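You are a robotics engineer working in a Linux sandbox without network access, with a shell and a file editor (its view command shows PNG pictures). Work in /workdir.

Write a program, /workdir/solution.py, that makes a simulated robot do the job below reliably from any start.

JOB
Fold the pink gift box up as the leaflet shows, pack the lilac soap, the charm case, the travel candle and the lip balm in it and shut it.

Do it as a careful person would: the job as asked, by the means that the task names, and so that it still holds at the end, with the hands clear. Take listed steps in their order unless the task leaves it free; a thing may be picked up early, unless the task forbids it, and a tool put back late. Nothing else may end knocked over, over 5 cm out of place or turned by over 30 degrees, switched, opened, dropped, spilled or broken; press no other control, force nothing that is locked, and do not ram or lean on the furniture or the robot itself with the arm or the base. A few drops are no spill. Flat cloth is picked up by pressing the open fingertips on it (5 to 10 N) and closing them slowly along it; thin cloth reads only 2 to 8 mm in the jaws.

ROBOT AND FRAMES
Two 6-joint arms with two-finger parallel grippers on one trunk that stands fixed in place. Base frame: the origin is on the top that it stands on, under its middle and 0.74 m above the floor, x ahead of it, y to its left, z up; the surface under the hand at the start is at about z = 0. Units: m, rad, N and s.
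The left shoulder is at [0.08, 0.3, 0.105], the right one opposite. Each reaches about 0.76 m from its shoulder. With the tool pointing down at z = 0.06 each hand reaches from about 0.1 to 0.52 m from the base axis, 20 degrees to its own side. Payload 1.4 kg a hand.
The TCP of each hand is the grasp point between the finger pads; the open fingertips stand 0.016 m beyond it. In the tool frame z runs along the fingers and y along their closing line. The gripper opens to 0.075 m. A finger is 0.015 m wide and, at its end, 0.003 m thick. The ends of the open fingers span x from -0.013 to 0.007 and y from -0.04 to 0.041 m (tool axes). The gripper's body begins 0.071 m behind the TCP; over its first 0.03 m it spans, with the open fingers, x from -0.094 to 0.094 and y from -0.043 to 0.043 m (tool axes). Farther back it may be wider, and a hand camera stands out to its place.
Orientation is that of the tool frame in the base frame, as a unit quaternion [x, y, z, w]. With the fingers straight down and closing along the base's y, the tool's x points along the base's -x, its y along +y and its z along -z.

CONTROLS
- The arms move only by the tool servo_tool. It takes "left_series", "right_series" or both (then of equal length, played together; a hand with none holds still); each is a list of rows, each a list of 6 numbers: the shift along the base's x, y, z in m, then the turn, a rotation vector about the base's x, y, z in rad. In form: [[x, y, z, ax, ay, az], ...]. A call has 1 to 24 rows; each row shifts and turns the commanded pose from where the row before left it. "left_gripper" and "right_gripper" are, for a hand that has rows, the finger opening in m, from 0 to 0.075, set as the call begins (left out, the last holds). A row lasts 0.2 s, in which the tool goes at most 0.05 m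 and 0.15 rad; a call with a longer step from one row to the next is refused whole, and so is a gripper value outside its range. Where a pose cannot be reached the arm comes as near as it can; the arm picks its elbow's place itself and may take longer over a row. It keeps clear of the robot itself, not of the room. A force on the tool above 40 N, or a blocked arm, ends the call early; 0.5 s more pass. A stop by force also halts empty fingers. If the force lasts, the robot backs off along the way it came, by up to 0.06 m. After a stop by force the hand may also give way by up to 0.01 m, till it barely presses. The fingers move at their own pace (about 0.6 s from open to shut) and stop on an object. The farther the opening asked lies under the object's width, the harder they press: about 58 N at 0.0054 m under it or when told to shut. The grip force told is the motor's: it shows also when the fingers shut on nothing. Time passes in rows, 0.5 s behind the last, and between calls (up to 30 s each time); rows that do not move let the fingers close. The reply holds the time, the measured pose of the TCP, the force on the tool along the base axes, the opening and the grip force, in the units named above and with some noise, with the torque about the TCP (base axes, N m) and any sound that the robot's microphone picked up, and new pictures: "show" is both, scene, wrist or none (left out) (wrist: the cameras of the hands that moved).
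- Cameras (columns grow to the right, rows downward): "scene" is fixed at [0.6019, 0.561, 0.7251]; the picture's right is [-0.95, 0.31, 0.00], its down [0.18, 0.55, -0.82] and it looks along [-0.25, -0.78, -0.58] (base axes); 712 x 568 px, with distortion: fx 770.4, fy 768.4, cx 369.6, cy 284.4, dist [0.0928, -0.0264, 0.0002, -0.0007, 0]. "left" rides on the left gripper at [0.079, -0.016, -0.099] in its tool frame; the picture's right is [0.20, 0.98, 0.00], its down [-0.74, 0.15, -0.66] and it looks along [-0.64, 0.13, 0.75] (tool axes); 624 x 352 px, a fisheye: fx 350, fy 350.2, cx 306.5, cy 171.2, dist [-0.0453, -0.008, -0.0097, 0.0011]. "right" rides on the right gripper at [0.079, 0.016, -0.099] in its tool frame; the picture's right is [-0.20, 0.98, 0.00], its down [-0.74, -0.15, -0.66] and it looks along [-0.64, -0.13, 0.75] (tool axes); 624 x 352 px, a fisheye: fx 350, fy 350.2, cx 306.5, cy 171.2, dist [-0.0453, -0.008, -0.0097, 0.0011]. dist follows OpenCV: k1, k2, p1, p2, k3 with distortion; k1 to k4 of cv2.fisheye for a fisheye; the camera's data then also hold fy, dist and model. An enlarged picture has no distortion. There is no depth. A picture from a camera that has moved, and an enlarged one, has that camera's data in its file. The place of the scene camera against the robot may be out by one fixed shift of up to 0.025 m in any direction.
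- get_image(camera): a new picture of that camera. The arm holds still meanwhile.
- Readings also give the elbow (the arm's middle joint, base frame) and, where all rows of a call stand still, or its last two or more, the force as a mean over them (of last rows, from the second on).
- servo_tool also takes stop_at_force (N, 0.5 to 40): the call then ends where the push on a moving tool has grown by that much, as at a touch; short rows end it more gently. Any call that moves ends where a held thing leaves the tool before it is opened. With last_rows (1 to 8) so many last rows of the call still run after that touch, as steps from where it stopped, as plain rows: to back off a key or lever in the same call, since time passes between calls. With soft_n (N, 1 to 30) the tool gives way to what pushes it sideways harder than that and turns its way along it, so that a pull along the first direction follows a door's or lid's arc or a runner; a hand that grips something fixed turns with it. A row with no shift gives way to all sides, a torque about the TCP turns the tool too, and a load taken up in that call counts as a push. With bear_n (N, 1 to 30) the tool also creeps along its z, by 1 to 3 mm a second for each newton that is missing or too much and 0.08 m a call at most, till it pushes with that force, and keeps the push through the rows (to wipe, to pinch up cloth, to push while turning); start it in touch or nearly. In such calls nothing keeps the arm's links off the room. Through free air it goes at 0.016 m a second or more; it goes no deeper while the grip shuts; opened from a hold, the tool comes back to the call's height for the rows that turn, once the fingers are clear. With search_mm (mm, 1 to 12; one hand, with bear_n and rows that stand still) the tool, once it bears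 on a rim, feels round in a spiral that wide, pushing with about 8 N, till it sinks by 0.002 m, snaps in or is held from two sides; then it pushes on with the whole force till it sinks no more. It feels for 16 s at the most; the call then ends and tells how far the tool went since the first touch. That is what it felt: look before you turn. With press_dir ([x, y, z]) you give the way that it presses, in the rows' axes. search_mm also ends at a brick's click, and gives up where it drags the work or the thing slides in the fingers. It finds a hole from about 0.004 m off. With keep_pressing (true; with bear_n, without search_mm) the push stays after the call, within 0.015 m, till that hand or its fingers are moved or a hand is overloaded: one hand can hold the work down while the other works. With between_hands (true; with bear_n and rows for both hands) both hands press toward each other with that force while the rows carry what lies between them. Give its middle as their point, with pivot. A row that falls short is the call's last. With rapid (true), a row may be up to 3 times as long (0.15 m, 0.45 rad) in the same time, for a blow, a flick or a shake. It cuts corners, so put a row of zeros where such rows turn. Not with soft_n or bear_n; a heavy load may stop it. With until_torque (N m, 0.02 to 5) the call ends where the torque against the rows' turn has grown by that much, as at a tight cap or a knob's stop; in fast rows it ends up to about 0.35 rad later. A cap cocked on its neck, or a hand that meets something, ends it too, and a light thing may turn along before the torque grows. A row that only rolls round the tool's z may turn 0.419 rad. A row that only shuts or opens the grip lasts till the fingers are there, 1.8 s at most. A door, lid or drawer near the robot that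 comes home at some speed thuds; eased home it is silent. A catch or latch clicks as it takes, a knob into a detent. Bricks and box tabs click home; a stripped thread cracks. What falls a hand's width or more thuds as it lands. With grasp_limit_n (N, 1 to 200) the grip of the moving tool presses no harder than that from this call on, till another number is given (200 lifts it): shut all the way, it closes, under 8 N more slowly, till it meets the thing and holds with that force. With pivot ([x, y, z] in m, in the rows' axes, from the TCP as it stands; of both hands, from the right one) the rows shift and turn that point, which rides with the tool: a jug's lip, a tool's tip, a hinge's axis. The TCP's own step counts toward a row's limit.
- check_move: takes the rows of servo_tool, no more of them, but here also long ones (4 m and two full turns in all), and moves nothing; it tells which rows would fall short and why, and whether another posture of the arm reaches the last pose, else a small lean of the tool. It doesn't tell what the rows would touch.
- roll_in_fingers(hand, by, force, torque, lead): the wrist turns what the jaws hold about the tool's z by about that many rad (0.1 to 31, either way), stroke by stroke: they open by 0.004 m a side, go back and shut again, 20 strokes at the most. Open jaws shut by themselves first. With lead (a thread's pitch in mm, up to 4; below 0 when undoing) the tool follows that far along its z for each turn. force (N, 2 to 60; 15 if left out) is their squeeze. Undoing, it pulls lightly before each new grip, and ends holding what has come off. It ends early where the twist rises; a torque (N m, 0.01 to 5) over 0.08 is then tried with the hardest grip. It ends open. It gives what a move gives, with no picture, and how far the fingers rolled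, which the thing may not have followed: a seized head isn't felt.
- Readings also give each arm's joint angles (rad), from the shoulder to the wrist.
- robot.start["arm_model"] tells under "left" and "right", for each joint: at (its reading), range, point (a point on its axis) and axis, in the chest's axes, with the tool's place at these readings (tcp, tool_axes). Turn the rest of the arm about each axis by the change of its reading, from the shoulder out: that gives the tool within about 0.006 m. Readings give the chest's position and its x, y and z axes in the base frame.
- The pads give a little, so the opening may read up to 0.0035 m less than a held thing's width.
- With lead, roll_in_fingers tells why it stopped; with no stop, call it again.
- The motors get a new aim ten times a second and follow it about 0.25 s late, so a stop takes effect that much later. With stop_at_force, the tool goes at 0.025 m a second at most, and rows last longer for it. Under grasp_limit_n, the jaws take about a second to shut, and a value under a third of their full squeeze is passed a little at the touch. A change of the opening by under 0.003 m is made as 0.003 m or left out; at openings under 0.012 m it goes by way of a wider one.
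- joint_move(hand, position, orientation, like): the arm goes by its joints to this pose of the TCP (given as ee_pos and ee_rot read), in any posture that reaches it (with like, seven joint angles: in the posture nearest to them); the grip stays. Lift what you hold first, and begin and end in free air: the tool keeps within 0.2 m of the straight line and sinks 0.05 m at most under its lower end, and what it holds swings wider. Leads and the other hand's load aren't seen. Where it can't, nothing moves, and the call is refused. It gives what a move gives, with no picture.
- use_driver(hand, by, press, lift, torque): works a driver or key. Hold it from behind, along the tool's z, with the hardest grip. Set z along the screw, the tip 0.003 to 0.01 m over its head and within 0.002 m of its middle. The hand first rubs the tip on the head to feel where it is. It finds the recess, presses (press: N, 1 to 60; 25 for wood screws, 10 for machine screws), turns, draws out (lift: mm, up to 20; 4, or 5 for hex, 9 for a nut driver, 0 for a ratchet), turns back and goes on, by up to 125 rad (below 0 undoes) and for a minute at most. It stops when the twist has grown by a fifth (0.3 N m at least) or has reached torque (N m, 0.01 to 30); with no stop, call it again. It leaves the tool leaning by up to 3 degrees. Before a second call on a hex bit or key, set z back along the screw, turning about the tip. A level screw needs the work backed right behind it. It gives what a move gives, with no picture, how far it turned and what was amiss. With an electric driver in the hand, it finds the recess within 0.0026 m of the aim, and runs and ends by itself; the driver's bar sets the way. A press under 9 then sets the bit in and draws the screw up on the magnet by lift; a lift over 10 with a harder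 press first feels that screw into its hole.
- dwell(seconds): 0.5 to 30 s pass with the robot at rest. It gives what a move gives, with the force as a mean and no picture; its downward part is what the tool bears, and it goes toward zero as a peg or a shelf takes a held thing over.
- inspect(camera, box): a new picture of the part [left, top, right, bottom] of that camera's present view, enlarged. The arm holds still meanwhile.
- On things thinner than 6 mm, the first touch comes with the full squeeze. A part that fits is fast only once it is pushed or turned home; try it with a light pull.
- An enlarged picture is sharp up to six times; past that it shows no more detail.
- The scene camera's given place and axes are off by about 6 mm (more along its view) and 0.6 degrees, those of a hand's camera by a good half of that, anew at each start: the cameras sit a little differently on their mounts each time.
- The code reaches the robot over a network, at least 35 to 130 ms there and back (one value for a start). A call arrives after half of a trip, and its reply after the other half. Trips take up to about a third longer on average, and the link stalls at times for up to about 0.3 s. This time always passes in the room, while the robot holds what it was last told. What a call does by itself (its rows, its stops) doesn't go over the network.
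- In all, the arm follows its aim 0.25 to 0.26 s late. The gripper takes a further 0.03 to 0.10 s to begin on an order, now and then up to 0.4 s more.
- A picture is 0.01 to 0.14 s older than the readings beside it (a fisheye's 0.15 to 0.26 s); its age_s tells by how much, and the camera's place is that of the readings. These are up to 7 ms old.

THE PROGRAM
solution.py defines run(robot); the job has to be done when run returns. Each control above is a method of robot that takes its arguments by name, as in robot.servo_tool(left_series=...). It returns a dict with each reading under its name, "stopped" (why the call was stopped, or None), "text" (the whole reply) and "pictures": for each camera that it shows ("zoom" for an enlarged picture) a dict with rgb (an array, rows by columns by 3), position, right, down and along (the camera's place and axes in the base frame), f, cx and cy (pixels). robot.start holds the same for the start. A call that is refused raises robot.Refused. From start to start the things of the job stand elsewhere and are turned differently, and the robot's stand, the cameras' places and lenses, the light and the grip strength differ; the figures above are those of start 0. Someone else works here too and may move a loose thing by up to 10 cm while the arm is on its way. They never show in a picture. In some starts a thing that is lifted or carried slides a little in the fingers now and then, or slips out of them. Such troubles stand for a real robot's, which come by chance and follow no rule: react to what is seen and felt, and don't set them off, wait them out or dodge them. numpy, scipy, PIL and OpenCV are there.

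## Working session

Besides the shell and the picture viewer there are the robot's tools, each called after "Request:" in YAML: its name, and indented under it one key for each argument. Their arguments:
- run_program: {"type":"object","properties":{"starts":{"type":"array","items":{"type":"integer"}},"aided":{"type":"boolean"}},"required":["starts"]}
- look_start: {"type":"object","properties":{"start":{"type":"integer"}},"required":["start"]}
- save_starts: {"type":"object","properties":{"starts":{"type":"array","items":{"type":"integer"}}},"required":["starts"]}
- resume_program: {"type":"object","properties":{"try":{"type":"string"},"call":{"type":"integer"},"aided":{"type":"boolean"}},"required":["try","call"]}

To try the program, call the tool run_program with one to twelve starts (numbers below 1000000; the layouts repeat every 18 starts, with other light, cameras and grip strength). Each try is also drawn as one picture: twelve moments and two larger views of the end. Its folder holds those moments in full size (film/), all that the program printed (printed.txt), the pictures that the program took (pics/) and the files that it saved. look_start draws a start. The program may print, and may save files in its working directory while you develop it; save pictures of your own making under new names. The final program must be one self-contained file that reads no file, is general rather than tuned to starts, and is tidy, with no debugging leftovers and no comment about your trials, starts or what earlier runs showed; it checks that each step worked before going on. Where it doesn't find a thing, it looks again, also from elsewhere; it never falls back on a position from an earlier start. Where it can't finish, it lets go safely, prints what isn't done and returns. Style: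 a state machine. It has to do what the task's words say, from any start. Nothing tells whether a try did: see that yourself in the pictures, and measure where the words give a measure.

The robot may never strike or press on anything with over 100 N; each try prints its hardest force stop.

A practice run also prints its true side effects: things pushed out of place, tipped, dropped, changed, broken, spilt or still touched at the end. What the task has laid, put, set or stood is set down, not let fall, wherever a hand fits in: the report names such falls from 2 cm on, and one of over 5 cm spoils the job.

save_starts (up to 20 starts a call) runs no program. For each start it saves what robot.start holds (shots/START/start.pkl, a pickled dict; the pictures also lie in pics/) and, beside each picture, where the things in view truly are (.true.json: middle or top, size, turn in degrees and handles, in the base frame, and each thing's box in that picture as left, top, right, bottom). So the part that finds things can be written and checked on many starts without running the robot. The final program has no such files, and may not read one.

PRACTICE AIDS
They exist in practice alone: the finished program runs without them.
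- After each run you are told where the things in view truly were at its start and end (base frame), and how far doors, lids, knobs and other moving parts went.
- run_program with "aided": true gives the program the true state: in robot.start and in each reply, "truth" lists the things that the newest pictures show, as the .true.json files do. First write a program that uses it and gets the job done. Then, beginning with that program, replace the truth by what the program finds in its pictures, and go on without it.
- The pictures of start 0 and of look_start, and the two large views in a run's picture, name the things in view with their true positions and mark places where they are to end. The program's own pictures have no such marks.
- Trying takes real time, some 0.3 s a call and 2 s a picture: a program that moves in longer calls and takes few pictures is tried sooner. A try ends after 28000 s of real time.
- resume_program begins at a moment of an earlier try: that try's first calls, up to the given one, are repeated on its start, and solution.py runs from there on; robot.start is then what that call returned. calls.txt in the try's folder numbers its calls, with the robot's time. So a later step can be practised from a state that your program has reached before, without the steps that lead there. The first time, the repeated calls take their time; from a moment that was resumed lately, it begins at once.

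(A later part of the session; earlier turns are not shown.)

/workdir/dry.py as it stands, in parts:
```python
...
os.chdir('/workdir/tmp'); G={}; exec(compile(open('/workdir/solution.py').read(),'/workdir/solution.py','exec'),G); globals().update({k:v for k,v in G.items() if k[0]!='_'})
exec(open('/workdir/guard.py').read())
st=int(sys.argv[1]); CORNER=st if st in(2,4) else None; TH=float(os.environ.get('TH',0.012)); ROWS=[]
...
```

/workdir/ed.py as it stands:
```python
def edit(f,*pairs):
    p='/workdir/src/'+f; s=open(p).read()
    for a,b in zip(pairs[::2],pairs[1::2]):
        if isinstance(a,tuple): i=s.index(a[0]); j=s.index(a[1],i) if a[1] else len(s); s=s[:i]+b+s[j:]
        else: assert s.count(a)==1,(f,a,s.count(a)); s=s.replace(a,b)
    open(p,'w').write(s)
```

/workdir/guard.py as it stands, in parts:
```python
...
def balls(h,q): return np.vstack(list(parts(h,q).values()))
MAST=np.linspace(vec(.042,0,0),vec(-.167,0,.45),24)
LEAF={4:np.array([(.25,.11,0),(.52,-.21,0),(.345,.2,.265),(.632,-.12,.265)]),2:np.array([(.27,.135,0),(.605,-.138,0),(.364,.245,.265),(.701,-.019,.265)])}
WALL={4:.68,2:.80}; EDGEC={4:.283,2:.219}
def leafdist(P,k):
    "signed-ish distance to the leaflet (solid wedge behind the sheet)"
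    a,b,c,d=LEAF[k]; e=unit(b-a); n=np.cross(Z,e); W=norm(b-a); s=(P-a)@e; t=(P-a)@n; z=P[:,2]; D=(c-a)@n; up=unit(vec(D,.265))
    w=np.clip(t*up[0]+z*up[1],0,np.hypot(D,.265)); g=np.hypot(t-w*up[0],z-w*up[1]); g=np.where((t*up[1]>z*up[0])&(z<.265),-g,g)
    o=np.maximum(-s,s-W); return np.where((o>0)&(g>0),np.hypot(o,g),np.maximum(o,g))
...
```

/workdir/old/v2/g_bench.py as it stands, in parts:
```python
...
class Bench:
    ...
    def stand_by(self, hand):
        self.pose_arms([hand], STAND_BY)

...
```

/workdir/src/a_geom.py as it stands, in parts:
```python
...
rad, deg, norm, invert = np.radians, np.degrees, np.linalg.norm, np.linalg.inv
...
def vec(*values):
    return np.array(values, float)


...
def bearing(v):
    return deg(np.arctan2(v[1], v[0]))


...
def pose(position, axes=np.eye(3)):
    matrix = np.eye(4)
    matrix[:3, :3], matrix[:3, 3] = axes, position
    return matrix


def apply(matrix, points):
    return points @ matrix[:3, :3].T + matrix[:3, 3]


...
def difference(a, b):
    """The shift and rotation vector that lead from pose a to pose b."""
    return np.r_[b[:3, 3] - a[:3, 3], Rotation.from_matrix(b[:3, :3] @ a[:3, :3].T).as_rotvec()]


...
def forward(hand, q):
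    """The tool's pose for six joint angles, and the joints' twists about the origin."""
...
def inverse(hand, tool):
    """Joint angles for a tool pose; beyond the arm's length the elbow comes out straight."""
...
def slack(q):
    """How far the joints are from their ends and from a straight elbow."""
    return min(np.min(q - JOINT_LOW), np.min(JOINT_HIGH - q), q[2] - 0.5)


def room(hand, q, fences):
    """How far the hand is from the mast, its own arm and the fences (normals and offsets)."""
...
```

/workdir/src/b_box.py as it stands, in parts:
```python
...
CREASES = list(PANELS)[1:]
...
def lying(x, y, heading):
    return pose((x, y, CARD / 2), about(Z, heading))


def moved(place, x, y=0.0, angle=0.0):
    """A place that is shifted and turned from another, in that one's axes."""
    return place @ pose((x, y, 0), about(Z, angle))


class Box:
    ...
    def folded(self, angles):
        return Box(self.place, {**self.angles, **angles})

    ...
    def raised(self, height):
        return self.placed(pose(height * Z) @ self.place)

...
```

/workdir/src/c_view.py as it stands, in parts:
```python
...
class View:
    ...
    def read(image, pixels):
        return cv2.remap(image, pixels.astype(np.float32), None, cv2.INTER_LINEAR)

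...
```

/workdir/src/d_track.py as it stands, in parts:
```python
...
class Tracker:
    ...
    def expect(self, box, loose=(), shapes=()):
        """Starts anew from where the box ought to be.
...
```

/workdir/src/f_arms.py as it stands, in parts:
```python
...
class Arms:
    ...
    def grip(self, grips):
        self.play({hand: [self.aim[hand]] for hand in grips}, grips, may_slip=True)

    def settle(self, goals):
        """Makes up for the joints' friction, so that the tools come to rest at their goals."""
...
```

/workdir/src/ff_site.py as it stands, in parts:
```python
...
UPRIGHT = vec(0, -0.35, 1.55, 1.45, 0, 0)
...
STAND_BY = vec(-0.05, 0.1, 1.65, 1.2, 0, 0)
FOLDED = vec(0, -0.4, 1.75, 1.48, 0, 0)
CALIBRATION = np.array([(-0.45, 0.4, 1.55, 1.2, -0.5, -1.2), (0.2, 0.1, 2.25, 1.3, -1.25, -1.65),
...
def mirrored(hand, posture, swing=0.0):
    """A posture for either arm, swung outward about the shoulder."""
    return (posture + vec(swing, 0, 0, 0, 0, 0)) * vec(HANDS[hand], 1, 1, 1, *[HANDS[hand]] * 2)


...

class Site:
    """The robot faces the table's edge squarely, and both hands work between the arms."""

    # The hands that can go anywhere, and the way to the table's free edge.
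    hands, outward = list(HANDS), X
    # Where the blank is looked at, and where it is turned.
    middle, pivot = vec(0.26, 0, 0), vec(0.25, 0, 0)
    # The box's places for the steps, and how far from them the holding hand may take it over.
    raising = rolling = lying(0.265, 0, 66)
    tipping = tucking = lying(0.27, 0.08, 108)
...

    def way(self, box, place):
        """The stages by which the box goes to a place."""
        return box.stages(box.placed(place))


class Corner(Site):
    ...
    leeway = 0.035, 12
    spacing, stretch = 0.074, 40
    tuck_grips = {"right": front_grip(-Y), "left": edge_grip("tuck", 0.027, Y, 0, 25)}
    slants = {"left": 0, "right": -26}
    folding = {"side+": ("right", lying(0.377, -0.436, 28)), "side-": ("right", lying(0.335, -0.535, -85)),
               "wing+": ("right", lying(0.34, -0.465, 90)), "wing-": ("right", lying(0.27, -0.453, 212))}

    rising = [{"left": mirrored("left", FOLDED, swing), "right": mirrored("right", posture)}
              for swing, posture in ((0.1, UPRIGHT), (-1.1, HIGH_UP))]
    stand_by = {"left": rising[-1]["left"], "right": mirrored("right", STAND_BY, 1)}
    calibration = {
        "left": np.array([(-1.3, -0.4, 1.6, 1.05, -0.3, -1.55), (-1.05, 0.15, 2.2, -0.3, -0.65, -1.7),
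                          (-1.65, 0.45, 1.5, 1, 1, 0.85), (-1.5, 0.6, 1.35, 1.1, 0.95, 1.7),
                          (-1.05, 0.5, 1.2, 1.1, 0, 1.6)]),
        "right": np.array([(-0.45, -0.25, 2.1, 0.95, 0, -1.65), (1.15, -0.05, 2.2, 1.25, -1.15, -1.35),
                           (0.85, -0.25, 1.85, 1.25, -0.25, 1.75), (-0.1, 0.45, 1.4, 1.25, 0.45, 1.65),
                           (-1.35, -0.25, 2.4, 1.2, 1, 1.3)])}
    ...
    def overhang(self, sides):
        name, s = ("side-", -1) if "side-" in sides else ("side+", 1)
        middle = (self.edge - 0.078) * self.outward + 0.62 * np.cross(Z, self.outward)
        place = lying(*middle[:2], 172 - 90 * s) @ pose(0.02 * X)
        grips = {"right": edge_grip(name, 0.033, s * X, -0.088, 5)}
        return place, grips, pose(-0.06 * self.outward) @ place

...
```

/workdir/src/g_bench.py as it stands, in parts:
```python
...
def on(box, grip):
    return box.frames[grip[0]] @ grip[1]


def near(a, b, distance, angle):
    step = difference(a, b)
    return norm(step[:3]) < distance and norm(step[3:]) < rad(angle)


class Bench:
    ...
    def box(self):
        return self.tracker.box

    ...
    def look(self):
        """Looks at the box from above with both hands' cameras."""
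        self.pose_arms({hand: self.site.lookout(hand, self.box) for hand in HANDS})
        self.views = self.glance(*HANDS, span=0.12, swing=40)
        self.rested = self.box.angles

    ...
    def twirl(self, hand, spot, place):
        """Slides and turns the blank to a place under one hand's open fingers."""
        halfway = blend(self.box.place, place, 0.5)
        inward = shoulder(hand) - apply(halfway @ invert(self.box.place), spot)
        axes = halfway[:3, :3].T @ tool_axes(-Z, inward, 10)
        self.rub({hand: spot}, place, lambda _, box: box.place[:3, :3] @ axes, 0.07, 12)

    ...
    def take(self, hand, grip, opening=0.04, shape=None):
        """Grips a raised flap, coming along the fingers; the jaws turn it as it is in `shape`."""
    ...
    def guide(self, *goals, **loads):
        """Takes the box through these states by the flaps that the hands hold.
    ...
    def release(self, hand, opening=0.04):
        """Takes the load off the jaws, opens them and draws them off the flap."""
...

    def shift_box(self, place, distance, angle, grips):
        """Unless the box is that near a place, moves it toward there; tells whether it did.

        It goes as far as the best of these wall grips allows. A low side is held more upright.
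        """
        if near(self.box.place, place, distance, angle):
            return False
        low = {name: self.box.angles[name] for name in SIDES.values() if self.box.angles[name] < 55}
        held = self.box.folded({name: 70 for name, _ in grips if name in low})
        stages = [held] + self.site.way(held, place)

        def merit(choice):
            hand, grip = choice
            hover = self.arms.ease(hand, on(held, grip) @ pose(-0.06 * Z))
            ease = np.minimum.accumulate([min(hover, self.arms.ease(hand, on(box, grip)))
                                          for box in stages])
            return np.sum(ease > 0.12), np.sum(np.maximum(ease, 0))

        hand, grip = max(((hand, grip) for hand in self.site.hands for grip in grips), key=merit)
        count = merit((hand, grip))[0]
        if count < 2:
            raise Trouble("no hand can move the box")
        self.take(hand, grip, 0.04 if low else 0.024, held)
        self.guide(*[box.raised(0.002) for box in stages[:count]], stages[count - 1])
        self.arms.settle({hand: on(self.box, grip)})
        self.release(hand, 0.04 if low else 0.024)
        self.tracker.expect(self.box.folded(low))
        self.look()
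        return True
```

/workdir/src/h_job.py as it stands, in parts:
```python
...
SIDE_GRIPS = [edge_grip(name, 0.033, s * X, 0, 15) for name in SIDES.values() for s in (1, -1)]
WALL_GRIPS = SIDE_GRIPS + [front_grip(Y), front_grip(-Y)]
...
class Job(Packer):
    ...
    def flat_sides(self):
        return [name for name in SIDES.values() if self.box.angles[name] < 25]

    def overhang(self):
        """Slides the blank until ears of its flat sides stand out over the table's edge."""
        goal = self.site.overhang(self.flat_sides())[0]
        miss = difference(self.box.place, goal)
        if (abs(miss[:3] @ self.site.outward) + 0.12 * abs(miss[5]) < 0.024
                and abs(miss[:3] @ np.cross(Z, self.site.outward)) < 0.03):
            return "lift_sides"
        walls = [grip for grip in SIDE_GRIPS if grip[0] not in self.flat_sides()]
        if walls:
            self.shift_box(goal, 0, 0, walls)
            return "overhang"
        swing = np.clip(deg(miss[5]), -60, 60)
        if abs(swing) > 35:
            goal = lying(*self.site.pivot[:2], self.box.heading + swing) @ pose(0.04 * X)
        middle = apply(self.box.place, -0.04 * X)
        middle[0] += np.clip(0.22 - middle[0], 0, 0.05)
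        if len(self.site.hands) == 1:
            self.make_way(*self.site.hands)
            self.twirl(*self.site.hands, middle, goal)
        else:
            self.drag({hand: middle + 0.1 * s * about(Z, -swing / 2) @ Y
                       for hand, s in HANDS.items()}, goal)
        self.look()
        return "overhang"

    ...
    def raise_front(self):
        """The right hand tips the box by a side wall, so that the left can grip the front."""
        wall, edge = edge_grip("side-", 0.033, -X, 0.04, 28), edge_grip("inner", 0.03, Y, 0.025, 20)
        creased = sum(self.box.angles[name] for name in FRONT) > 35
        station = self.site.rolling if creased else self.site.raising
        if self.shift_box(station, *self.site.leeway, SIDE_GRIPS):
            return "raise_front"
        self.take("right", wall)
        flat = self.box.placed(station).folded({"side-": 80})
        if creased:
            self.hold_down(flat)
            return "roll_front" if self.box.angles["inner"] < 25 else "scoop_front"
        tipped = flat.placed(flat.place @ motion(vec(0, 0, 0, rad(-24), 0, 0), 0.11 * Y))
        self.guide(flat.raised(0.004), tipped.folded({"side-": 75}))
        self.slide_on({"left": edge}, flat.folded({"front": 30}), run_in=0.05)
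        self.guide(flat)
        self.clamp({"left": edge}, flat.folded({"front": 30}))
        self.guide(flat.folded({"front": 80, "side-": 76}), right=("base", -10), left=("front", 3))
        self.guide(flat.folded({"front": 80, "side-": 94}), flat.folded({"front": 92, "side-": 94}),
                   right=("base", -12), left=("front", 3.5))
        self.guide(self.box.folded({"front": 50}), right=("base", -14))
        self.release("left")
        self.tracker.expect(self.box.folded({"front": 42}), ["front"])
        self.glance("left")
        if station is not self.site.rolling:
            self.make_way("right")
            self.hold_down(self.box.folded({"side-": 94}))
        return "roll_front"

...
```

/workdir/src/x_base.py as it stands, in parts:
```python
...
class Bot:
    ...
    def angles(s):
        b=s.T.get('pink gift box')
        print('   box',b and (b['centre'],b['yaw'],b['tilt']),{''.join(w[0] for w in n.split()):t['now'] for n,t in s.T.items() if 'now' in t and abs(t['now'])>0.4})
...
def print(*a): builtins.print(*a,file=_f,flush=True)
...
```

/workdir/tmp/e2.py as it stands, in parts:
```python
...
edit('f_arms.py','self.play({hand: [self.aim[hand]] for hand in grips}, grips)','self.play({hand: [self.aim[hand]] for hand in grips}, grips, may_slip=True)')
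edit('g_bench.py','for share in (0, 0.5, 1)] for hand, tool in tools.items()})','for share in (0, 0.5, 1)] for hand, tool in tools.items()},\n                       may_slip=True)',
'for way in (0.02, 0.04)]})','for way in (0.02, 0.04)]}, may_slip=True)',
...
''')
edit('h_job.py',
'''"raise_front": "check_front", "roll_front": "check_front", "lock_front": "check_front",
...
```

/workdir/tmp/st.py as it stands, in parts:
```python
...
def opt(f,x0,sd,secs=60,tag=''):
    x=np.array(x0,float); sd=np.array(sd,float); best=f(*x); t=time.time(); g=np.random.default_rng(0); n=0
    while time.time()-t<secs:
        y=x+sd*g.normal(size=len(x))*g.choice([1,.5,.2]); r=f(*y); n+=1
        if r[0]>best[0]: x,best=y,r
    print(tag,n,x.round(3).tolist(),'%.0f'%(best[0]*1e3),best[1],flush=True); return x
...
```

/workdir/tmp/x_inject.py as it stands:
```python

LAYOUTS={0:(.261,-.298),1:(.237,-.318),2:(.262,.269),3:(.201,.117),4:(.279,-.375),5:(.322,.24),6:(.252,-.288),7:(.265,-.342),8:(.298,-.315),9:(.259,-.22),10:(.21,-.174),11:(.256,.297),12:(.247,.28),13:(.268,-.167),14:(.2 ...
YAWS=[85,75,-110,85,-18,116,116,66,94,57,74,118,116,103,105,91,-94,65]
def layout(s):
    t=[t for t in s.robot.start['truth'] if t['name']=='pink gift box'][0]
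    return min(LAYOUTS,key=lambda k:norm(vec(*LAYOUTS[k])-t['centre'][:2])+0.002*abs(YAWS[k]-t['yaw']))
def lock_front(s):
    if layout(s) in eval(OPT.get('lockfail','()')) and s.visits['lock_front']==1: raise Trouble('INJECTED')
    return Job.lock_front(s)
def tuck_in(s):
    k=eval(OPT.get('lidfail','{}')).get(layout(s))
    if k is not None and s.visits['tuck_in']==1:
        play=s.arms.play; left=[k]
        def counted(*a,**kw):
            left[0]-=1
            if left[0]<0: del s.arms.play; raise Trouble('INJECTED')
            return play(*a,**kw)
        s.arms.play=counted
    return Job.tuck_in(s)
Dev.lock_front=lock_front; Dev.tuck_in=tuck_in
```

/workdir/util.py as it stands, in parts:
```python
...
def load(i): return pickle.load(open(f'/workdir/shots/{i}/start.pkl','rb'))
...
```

View /workdir/tmp/a.png

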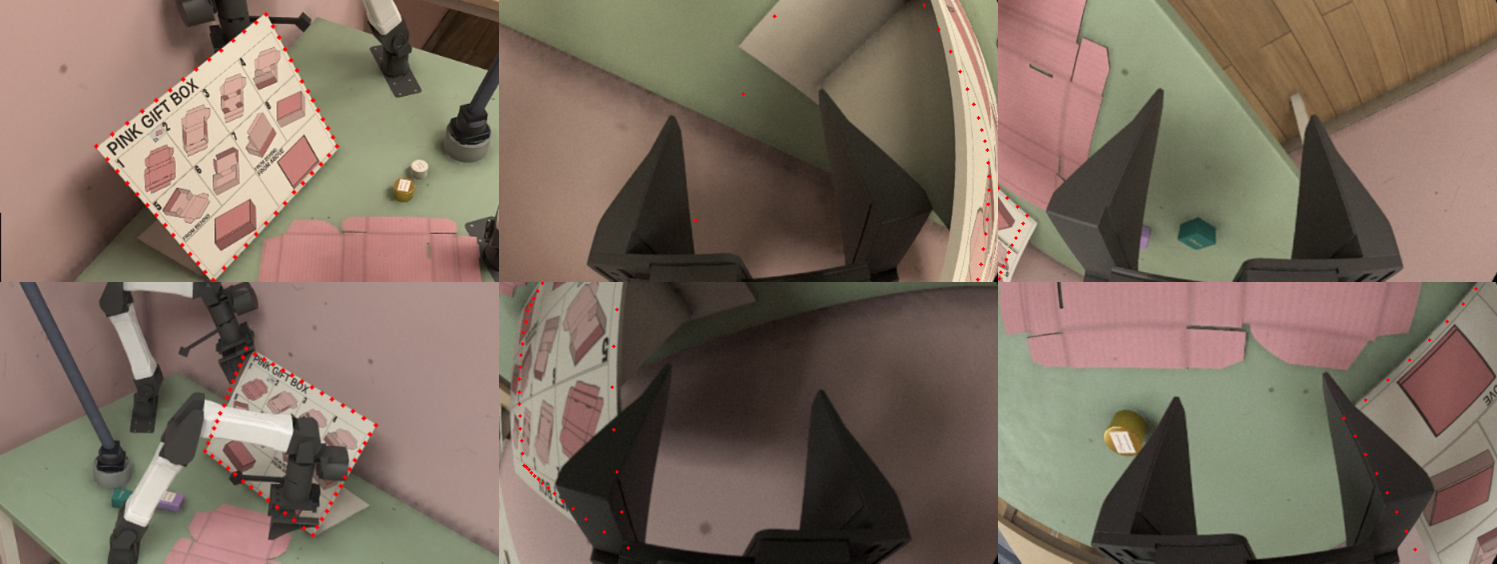

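```bash
cd /workdir && python3 - <<'E'
s=open('/workdir/guard.py').read()
s=s.replace("2:np.array([(.27,.135,0),(.605,-.138,0),(.364,.245,.265),(.701,-.019,.265)])}","2:np.array([(.27,.135,0),(.605,-.138,0),(.364,.245,.265),(.701,-.019,.265)])-(0,.022,0)}")
s=s.replace("g=np.where((t*up[1]>z*up[0])&(z<.265),-g,g)","g=np.where((t*up[1]>z*up[0])&(z<.265)&(P[:,1]<.14),-g,g)")
open('/workdir/guard.py','w').write(s)
E
cat tmp/vis.txt - > tmp/q3.txt <<'E'
H=np.array([(x,s*y,z) for s in(1,-1) for x,y,z in((0,.04,.016),(-.058,.055,-.04),(.005,.058,-.04),(-.095,.05,-.058),(-.095,.045,-.08),(.01,.055,-.071))])
Q0={2:vec(-.208,.438,1.293,1.429,0,-.216),4:vec(-.173,-.377,1.941,1.059,0,-.18)}
for k,h in((2,'right'),(4,'left')):
    S=load(k); Q0[k]=mirrored(h,inverse(h,pose(S[h+'_ee_pos'],Rotation.from_quat(S[h+'_ee_rot']).as_matrix())))
def m(q,k):
    P=np.vstack([apply(forward('left',q)[0],H),balls('left',q)[PNAME!='body']]); r=np.r_[np.zeros(len(H)),PRAD[PNAME!='body']-.012]
    return (leafdist(P,k)-r).min(),((WALL[k]-P[:,0]-P[:,1])*.707-r).min(),room('left',q,[])
print({k:np.round(m(q,k),3) for k,q in Q0.items()},Q0)
def f(*x):
    a=vec(*x); o={k:np.array([m(q,k) for q in [*np.linspace(Q0[k],a,9)[1:],*np.linspace(a,C.stand_by['left'],9)]]) for k in Q0}
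    A=np.concatenate([v.ravel() for v in o.values()]); return -.01*np.log(np.exp(-A/.01).sum())+min(0,slack(a)-.1),{k:v.min(0).round(3) for k,v in o.items()}
print(f(*C.rising[0]['left']))
opt(f,(-.05,-.45,2.15,1.06,0,0),(.08,.08,.1,.1,.1,.2),40)
E
OMP_NUM_THREADS=1 python3 tmp/st.py 4 < tmp/q3.txt | sed 's/np.float64//g;s/array//g'
```

```text
{2: ([-0.008,  0.031,  0.09 ]), 4: ([0.014, 0.013, 0.077])} {2: ([-0.207 ,  0.4385,  1.2913,  1.4291,  0.0045, -0.2151]), 4: ([-0.1706, -0.378 ,  1.9407,  1.0609, -0.0468, -0.181 ])}
((-0.0661248892412283), {2: ([0.001, 0.031, 0.046]), 4: ([0.023, 0.001, 0.046])})
 2169 [0.096, -1.432, 0.605, 1.433, -0.089, -0.918] 13 {2: ([0.023, 0.034, 0.046]), 4: ([0.04 , 0.024, 0.046])}
```

```bash
cd /workdir && sed -i 's/+min(0,slack(a)-.1)/+min(0,slack(a)-.1)+min(0,a[1]+.6)/; s/,(.08,.08,.1,.1,.1,.2),40)/,(.08,.08,.1,.1,.1,.2),25)/' tmp/q3.txt && OMP_NUM_THREADS=1 python3 tmp/st.py 4 < tmp/q3.txt | sed 's/np.float64//g;s/array//g' | tail -1
```

```text
 1201 [0.182, -0.585, 1.8, 1.433, -0.558, 1.372] -7 {2: ([0.004, 0.036, 0.046]), 4: ([0.03 , 0.016, 0.046])}
```

```bash
cd /workdir && python3 - <<'E'
from ed import edit
edit('ff_site.py','FOLDED = vec(0, -0.4, 1.75, 1.48, 0, 0)','FOLDED = vec(0, -0.52, 1.8, 1.47, 0, 0)','((0.1, UPRIGHT)','((0, UPRIGHT)','172 - 90 * s','172 - 97 * s')
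E
./dc
```

```text
survey/pose_arms l wall=17,
clear_table/pick/lower r room=-2,
clear_table/pick/move r room=9,
clear_table/pick/grip r room=9,
clear_table/carry/ferry r leaf body=15,
overhang/shift_box/release box foot=0,
recover/let_go/rise box foot=0,
recover/look/pose_arms box foot=0,
survey clear_table clear_table clear_table clear_table clear_table clear_table centre_blank calibrate overhang overhang lift_sides lift_sides overhang overhang recover overhang recover overhang recover overhang recover overhang recover END   . put lilac [146, -194] [ 0.3 -0.3] [-214. -250.]
   . put charm [588, -216] [ 0.62 -0.32] [-196. -259.]
   . put trave [148, 45] [ 0.62 -0.4 ] [ 41. 220.]
   . put lip b [320, 126] [ 0.6  -0.48] [196.  73.]
   . put lilac [421, -444] [ 0.58 -0.55] [-214. -250.]

!! TROUBLE no hand can move the box ['overhang', 'shift_box']
== END recover 148 t237 (279,-375,2) h-108 

survey/pose_arms l leaf body=-14, l leaf motor=-6, l leaf cam=-16,
overhang/rub/lower box foot=0,
lift_sides/release box park=11,
overhang/take/clamp box park=11,
overhang/shift_box/guide box park=11,
survey clear_table clear_table clear_table clear_table clear_table centre_blank calibrate overhang overhang overhang lift_sides lift_sides overhang overhang recover overhang recover overhang recover overhang recover overhang recover END   . put lilac [111, 125] [ 0.62 -0.3 ] [-181.  181.]
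   . put charm [155, 166] [ 0.62 -0.37] [-121.  378.]
   . put trave [417, -363] [ 0.6  -0.45] [  48. -188.]
   . put lip b [444, -483] [ 0.58 -0.52] [  28. -254.]
== END recover 139 t239 (262,-269,2) h-160 
```

View /workdir/tmp/a.png

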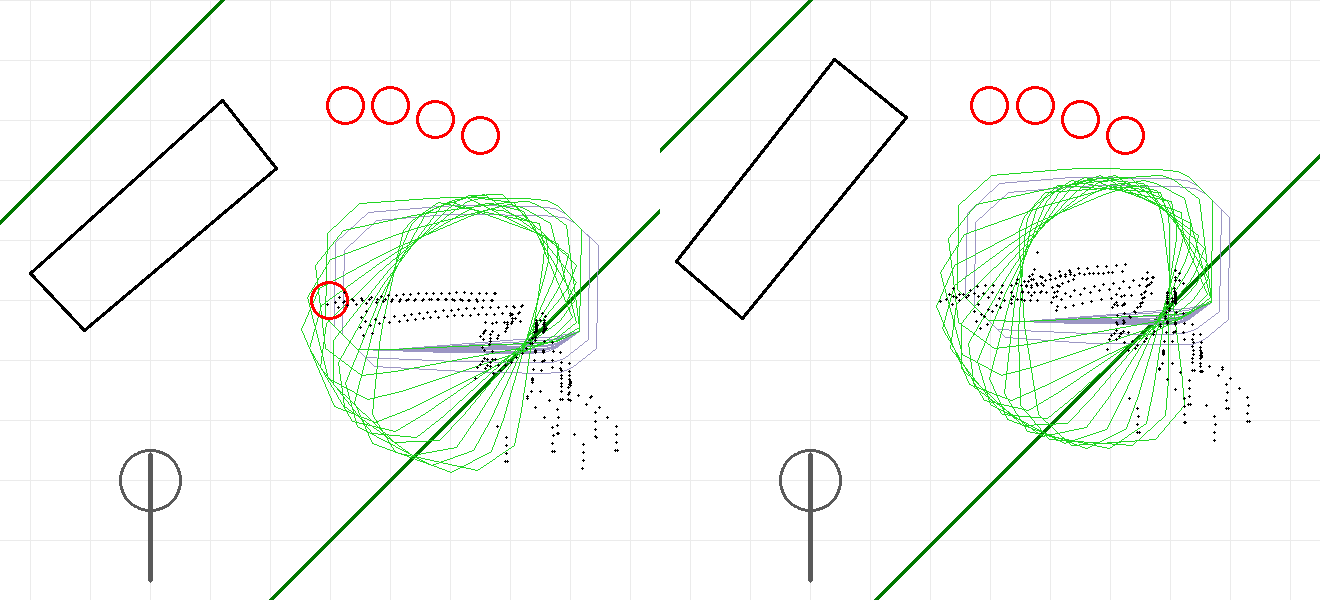

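```bash
cd /workdir && python3 - <<'E'
from ed import edit
edit('g_bench.py','''        stages = [held] + self.site.way(held, place)
''','''        upright = held.folded({name: 88 for name, _ in grips if name in low})
        stages = [held] + self.site.way(upright, place)
''','0.07, 12)','0.07, 9)')
edit('h_job.py',('''        walls = [grip for grip in SIDE_GRIPS if''','''        middle = apply(self.box.place, -0.04 * X)
        middle[0]'''),'''        walls = [grip for grip in SIDE_GRIPS if grip[0] not in self.flat_sides()]
        if walls and abs(miss[5]) > rad(45):
            self.shift_box(centred(self.site.pivot, bearing(goal[:, 0])), 0, 0, walls)
            return "overhang"
        goal = self.site.slide_to(self.box, goal)
        swing = deg(difference(self.box.place, goal)[5])
''')
edit('ff_site.py','''class Site:
''','''def centred(point, heading):
    """The place at which the blank's middle lies at a point."""
    return moved(lying(*point[:2], heading), 0.04)


class Site:
''','''    def way(self, box, place):
        """The stages''','''    def slide_to(self, box, place):
        """How far toward a place the blank is slid in one go."""
        swing = np.clip(deg(difference(box.place, place)[5]), -60, 60)
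        return centred(self.pivot, box.heading + swing) if abs(swing) > 35 else place

    def way(self, box, place):
        """The stages''','''    def way(self, box, place):
        boxes''','''    def slide_to(self, box, place):
        """Under one hand the blank turns only as it slides, so it may have to go to and fro."""
        miss, radius = difference(box.place, place), 0.23
        if norm(miss[:3]) + 0.03 > radius * abs(miss[5]):
            return place
        way, point = max((norm(point - box.centre), tuple(point))
                         for point in (self.middle, 2 * self.pivot - self.middle))
        return centred(point, box.heading + deg(np.clip(miss[5], -way / radius, way / radius)))

    def way(self, box, place):
        boxes''')
E
./dc
```

```text
survey/pose_arms l wall=17,
clear_table/pick/lower r room=-2,
clear_table/pick/move r room=9,
clear_table/pick/grip r room=9,
clear_table/carry/ferry r leaf body=15,
fold_side/take/travel r room=-12,
fold_side/take/move r room=-8,
fold_side/take/clamp r room=-2,
survey clear_table clear_table clear_table clear_table clear_table clear_table centre_blank calibrate overhang overhang lift_sides lift_sides overhang overhang overhang lift_sides lift_sides fold_side fold_side fold_side fold_side fold_side fold_ear fold_ear fold_ear fold_ear fold_ear fold_ear raise_front raise_front raise_front recover check_front raise_front recover check_front raise_front recover check_front raise_front recover check_front raise_front recover END   . put lilac [146, -194] [ 0.3 -0.3] [-214. -250.]
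   . put charm [588, -216] [ 0.62 -0.32] [-196. -259.]
   . put trave [148, 45] [ 0.62 -0.4 ] [ 41. 220.]
   . put lip b [320, 126] [ 0.6  -0.48] [196.  73.]
   . put lilac [421, -444] [ 0.58 -0.55] [-214. -250.]

!! TROUBLE no hand can move the box ['raise_front', 'shift_box']
== END recover 271 t499 (279,-375,2) h-108 

survey/pose_arms l leaf body=-14, l leaf motor=-6, l leaf cam=-16,
overhang/take/clamp box park=11,
overhang/shift_box/guide box park=11,
overhang/rub/lower box foot=0,
lift_sides/slide_on/travel r room=12,
lift_sides/release box park=11,
fold_side/take/travel r room=6,
fold_side/take/move r room=11,
survey clear_table clear_table clear_table clear_table clear_table centre_blank calibrate overhang overhang lift_sides lift_sides overhang overhang overhang lift_sides lift_sides fold_side fold_side fold_side fold_side fold_side fold_ear fold_ear fold_ear fold_ear fold_ear fold_ear raise_front raise_front raise_front recover check_front raise_front recover check_front raise_front recover check_front raise_front recover check_front raise_front recover END   . put lilac [111, 125] [ 0.62 -0.3 ] [-181.  181.]
   . put charm [155, 166] [ 0.62 -0.37] [-121.  378.]
   . put trave [417, -363] [ 0.6  -0.45] [  48. -188.]
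   . put lip b [444, -483] [ 0.58 -0.52] [  28. -254.]
== END recover 255 t484 (262,-269,2) h-160 
```

View /workdir/tmp/a.png

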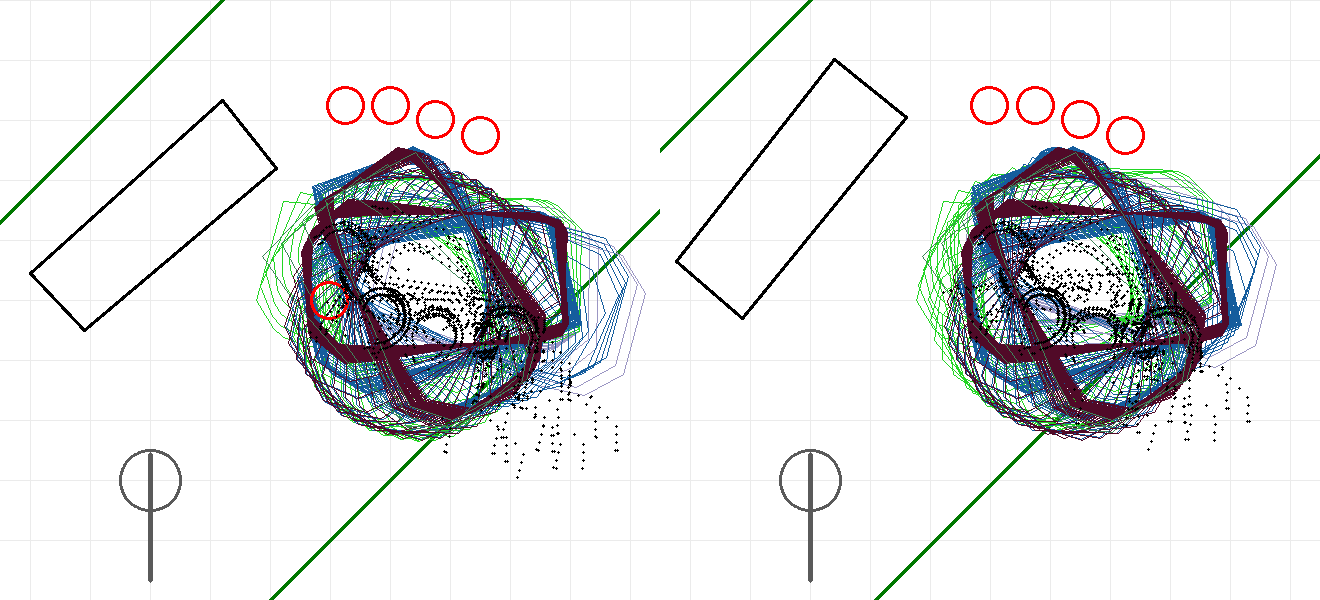

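```bash
cd /workdir && python3 - <<'E'
from ed import edit
import re
edit('g_bench.py',('    def shift_box(','        def merit'),'''    def shift_box(self, place, grips, distance=1, angle=180):
        """Unless the box is near enough to a place, moves it toward there; tells whether it did.

        It goes as far as the best of these wall grips allows. A side is held nearly upright.
        """
        if near(self.box.place, place, *np.minimum(self.site.leeway, (distance, angle))):
            return False
        sides = {name: self.box.angles[name] for name, _ in grips if name in CREASES}
        held = self.box.folded({name: np.clip(80, rest, rest + 28) for name, rest in sides.items()})
        upright = self.box.folded({name: max(80, rest) for name, rest in sides.items()})
        stages = [held] + self.site.way(upright, place)

''',('        self.take(hand, grip, 0.04 if','        self.look()\n        return True'),'''        opening = np.interp(sides.get(grip[0], 90), (45, 80), (0.04, 0.024))
        self.take(hand, grip, opening, held)
        self.guide(*[box.raised(0.002) for box in stages[:count]], stages[count - 1])
        self.arms.settle({hand: on(self.box, grip)})
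        self.release(hand, opening)
        self.tracker.expect(self.box.folded(sides))
''')
s=open('src/h_job.py').read()
s=s.replace('*self.site.leeway, ','')
s=re.sub(r', ([0-9.]+, [0-9]+), (SIDE_GRIPS|WALL_GRIPS|walls)\)',r', \2, \1)',s)
open('src/h_job.py','w').write(s)
E
grep -n "shift_box" src/h_job.py; ./dc
```

```text
136:            self.shift_box(centred(self.site.pivot, bearing(goal[:, 0])), walls, 0, 0)
178:                if self.shift_box(station, SIDE_GRIPS, 0.08, 30):
199:        if self.shift_box(station, SIDE_GRIPS, 0.06, 24):
220:        if self.shift_box(station, SIDE_GRIPS):
377:        if self.shift_box(self.site.tipping, WALL_GRIPS):
401:                if self.shift_box(station, WALL_GRIPS, 0.03, 10):
420:        if self.shift_box(self.site.ironing, WALL_GRIPS, 0.04, 12):
443:        if self.shift_box(self.site.packing, WALL_GRIPS, 0.035, 10):
485:        if self.shift_box(self.site.closing, WALL_GRIPS):
survey/pose_arms l wall=17,
clear_table/pick/lower r room=-2,
clear_table/pick/move r room=9,
clear_table/pick/grip r room=9,
clear_table/carry/ferry r leaf body=15,
raise_front/shift_box/release box foot=0,
raise_front/take/clamp box foot=0,
raise_front/slide_on/travel l leaf body=18,
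raise_front/clamp box foot=0,
raise_front/guide arms body-body=16, box foot=0,
raise_front/release box foot=0,
raise_front/hold_down/guide r room=8, box foot=0,
roll_front l leaf body=16,
pinch_front/hold_side r room=14, arms body-body=12,
pinch_front/pinch arms body-body=-1,
lock_front/travel arms body-body=18, box foot=0,
lock_front/settle arms body-body=15,
lock_front/press arms body-body=13,
lock_front/rise arms body-body=17,
lock_front/release/grip arms body-body=9,
lock_front/release arms body-body=9, box foot=0,
lock_front/look/pose_arms arms body-cam=9, arms body-body=17, arms body-wrist=14,
fold_tuck/take/clamp box foot=0,
fold_tuck/shift_box/guide box foot=0,
fold_wing/slide_on/travel r table=3,
fold_wing/slide_on r table=1,
survey clear_table clear_table clear_table clear_table clear_table clear_table centre_blank calibrate overhang overhang lift_sides lift_sides overhang overhang overhang lift_sides lift_sides fold_side fold_side fold_side fold_side fold_side fold_side fold_ear fold_ear fold_ear fold_ear fold_ear fold_ear raise_front raise_front raise_front roll_front pinch_front lock_front check_front fold_tuck fold_tuck fold_tuck fold_wing fold_wing fold_wing fold_wing fold_wing crease_wings crease_wings recover fold_wing crease_wings recover fold_wing crease_wings recover fold_wing crease_wings recover fold_wing crease_wings recover END   . put lilac [146, -194] [ 0.3 -0.3] [-214. -250.]
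   . put charm [588, -216] [ 0.62 -0.32] [-196. -259.]
   . put trave [148, 45] [ 0.62 -0.4 ] [ 41. 220.]
   . put lip b [320, 126] [ 0.6  -0.48] [196.  73.]
   . put lilac [421, -444] [ 0.58 -0.55] [-214. -250.]

!! TROUBLE no hand can move the box ['crease_wings', 'shift_box']
== END recover 417 t780 (279,-375,2) h-108 

survey/pose_arms l leaf body=-14, l leaf motor=-6, l leaf cam=-16,
overhang/take/clamp box park=11,
overhang/shift_box/guide box park=11,
overhang/rub/lower box foot=0,
lift_sides/slide_on/travel r room=12,
lift_sides/release box park=11,
survey clear_table clear_table clear_table clear_table clear_table centre_blank calibrate overhang overhang lift_sides lift_sides overhang overhang overhang lift_sides lift_sides fold_side fold_side fold_side fold_side fold_side fold_side fold_ear fold_ear fold_ear fold_ear fold_ear fold_ear raise_front raise_front raise_front roll_front pinch_front lock_front check_front fold_tuck fold_tuck fold_tuck fold_wing fold_wing fold_wing fold_wing fold_wing crease_wings crease_wings recover fold_wing crease_wings recover fold_wing crease_wings recover fold_wing crease_wings recover fold_wing crease_wings recover END   . put lilac [111, 125] [ 0.62 -0.3 ] [-181.  181.]
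   . put charm [155, 166] [ 0.62 -0.37] [-121.  378.]
   . put trave [417, -363] [ 0.6  -0.45] [  48. -188.]
   . put lip b [444, -483] [ 0.58 -0.52] [  28. -254.]
== END recover 401 t765 (262,-269,2) h-160 
```

```bash
cd /workdir && grep -n "SIDES\|WINGS" src/[a-h]*.py src/[yz]*.py tmp/x_inject.py && sed -n 118,216p src/h_job.py && sed -n 396,416p src/h_job.py
```

```text
src/ff_site.py:12:SIDES = {"left": "side+", "right": "side-"}
src/ff_site.py:91:                 for hand, name in SIDES.items() if name in sides}
src/h_job.py:4:WINGS = {"right": "wing+", "left": "wing-"}
src/h_job.py:5:SIDE_GRIPS = [edge_grip(name, 0.033, s * X, 0, 15) for name in SIDES.values() for s in (1, -1)]
src/h_job.py:41:DOUBTS = {"lift_sides": (SIDES.values(), []), "fold_ear": (EARS, []),
src/h_job.py:43:          "fold_wing": (WINGS.values(), []), "check_lid": ([], LID_SHAPES)}
src/h_job.py:125:        return [name for name in SIDES.values() if self.box.angles[name] < 25]
src/h_job.py:175:        for side, name in SIDES.items():
src/h_job.py:398:        for side, name in WINGS.items():
src/h_job.py:418:        if min(self.box.angles[name] for name in WINGS.values()) > 82:
src/h_job.py:438:        self.tracker.expect(self.box.folded(dict.fromkeys(WINGS.values(), 89)), WINGS.values())
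                self.glance(hand)
        for view in self.views:
            self.tracker.correct(view)
        self.site.edge = table_end(self.views, self.site.pivot, self.site.outward)
        return "overhang"

    def flat_sides(self):
        return [name for name in SIDES.values() if self.box.angles[name] < 25]

    def overhang(self):
        """Slides the blank until ears of its flat sides stand out over the table's edge."""
        goal = self.site.overhang(self.flat_sides())[0]
        miss = difference(self.box.place, goal)
        if (abs(miss[:3] @ self.site.outward) + 0.12 * abs(miss[5]) < 0.024
                and abs(miss[:3] @ np.cross(Z, self.site.outward)) < 0.03):
            return "lift_sides"
        walls = [grip for grip in SIDE_GRIPS if grip[0] not in self.flat_sides()]
        if walls and abs(miss[5]) > rad(45):
            self.shift_box(centred(self.site.pivot, bearing(goal[:, 0])), walls, 0, 0)
            return "overhang"
        goal = self.site.slide_to(self.box, goal)
        swing = deg(difference(self.box.place, goal)[5])
        middle = apply(self.box.place, -0.04 * X)
        middle[0] += np.clip(0.22 - middle[0], 0, 0.05)
        if len(self.site.hands) == 1:
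            self.make_way(*self.site.hands)
            self.twirl(*self.site.hands, middle, goal)
        else:
            self.drag({hand: middle + 0.1 * s * about(Z, -swing / 2) @ Y
                       for hand, s in HANDS.items()}, goal)
        self.look()
        return "overhang"

    def lift_sides(self):
        """Bends the side walls by their ears, far enough to be gripped themselves."""
        if not self.flat_sides():
            return "fold_side"
        place, grips, home = self.site.overhang(self.flat_sides())
        if not near(self.box.place, place, 0.04, 12):
            return "overhang"
        names, home = [name for name, _ in grips.values()], self.box.placed(home)

        def bent(box, angle):
            return box.folded(dict.fromkeys(names, angle))

        if len(grips) == 1:
            self.make_way(*grips)
        self.slide_on(grips, bent(self.box, 25), sink=0.007)
        self.clamp(grips, bent(self.box, 25).raised(0.002))
        self.guide(bent(home, 45).raised(0.002), bent(home, 84), bent(home, springs_to(84)))
        for hand in grips:
            self.release(hand, 0.03)
        self.tracker.expect(self.box, names)
        self.look()
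        return "lift_sides"

    def fold_side(self):
        for side, name in SIDES.items():
            if self.box.angles[name] < 62:
                (hand, station), s = self.site.folding[name], HANDS[side]
                if self.shift_box(station, SIDE_GRIPS, 0.08, 30):
                    return "fold_side"
                self.take(hand, edge_grip(name, 0.04, -X, 0, 15), 0.03)
                self.guide(self.box.placed(moved(station, 0.01, 0.03 * s, -8 * s)).folded({name: 138}))
                self.guide(self.box.placed(station).folded({name: 74}))
                self.release(hand)
                self.tracker.expect(self.box, [name])
                self.look()
                return "fold_side"
        return "fold_ear"

    def fold_ear(self):
        def setting(name):
            hand, station = self.site.folding[PANELS[name].parent]
            return hand, moved(station, 0, 0, 8 * np.sign(PANELS[name].hinge[1])), moved(station, -0.01)

        due = [name for name, most in EARS.items() if self.box.angles[name] < springs_to(most) - 22]
        if not due:
            return "raise_front"
        name = min(due, key=lambda ear: not near(self.box.place, setting(ear)[1], 0.15, 45))
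        hand, station, home = setting(name)
        if self.shift_box(station, SIDE_GRIPS, 0.06, 24):
            return "fold_ear"
        panel = PANELS[name]
        grip = name, fingertip(panel.hinge + 0.038 * panel.outward,
                               tool_axes(-panel.hinge * Y, -panel.outward))
        self.take(hand, grip, shape=self.reachable(
            hand, grip, self.box, np.arange(self.box.angles[name], 90, 5), 0.15))
        bent = self.reachable(hand, grip, self.box.placed(station), range(EARS[name], 100, -5), 0)
        rest = springs_to(bent.angles[name] - 12)
        self.guide(bent)
        self.guide(bent.placed(home).folded({name: rest + 10}))
        self.release(hand)
        self.tracker.expect(self.box.folded({name: rest}), [name])
        self.look()
        return "fold_ear"

    def raise_front(self):
        """The right hand tips the box by a side wall, so that the left can grip the front."""

    def fold_wing(self):
        for side, name in WINGS.items():
            if self.box.angles[name] < 50:
                hand, station = self.site.folding[name]
                if self.shift_box(station, WALL_GRIPS, 0.03, 10):
                    return "fold_wing"
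                grips = {hand: edge_grip(name, 0.028, X, -0.015, 20)}
                shape = self.box.folded({name: max(20, self.box.angles[name])})
                self.make_way(hand)
                self.slide_on(grips, shape, sink=0.006)
                self.clamp(grips, shape)
                self.guide(shape.placed(moved(station, -0.02, 0, -12 * HANDS[side])).folded({name: 135}))
                self.guide(shape.placed(station).folded({name: 75}))
                self.release(hand)
                self.tracker.expect(self.box.folded({name: 67}), [name])
                self.look()
                return "fold_wing"
        return "crease_wings"

    def crease_wings(self):
```

```bash
cd /workdir && ls && wc -l src/*.py && cat dc && cat mkdev
```

```text
__pycache__
dc
dev.py
dry.py
ed.py
exp
guard.py
kin0.py
lg.py
mk
mkdev
old
out
pics
plan.py
rel.py
runs
shots
show.py
solution.py
src
start0
tab.py
tmp
util.py
   166 src/a_geom.py
   148 src/b_box.py
   140 src/c_view.py
   150 src/d_track.py
   117 src/e_find.py
   156 src/f_arms.py
   226 src/ff_site.py
   203 src/g_bench.py
   213 src/gg_gifts.py
   627 src/h_job.py
   121 src/x_base.py
    52 src/y_truth.py
    71 src/z_dev.py
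  2390 total
#!/usr/bin/env bash
cd /workdir; ./mkdev; export OMP_NUM_THREADS=1
for k in 4 2; do (TH=${TH:-0.018} python3 dry.py $k 0 v > tmp/o$k.txt 2>&1; python3 tmp/st.py $k < tmp/sw.txt) ; done
cat tmp/o4.txt; echo; grep -vxFf tmp/o4.txt tmp/o2.txt
python3 -c "
import cv2,numpy as np
cv2.imwrite('tmp/a.png',np.hstack([cv2.imread('tmp/m%d.png'%k)[:,150:] for k in (4,2)]))"
#!/usr/bin/env python3
"""mkdev [last=STATE] [from=RUN:STATE[:k],...] [first=STATE] [extra=file]"""
import sys,glob,pickle,base64,py_compile,zlib
o=dict(a.split('=') for a in sys.argv[1:]); snaps=[]
for spec in filter(None,o.get('from','').split(',')):
    r,st,*k=spec.split(':')
    for d in sorted(glob.glob(f'/workdir/runs/{r}' + ('' if '_start' in r else '*'))):
        L=pickle.load(open(d+'/log.pkl','rb')); c=[(n,b) for n,b in L['snaps'] if pickle.loads(b)['state']==st]; i=int(k[0]) if k else 0
        if len(c)<=i or not c: continue
        n,b=c[i]; e=[e[3] for e in L['log'] if e[0]<=n and 'clock' in e[3]][-1]
        snaps.append((e['clock'],n,base64.b64encode(zlib.compress(b)).decode())); print('resume',d.split('/')[-1],'call',n,'clock',e['clock'])
s=''.join(open(f).read() for f in sorted(glob.glob('/workdir/src/[a-h]*_*.py'))+['/workdir/src/y_truth.py'])
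s+=f"FIRST={o.get('first')!r}; LAST={o.get('last')!r}; SNAP={snaps!r}; OPT={o!r}\n"+open('/workdir/src/z_dev.py').read()
if 'extra' in o: s+=open(o['extra']).read()
open('/workdir/solution.py','w').write(s); py_compile.compile('/workdir/solution.py',doraise=True)
```

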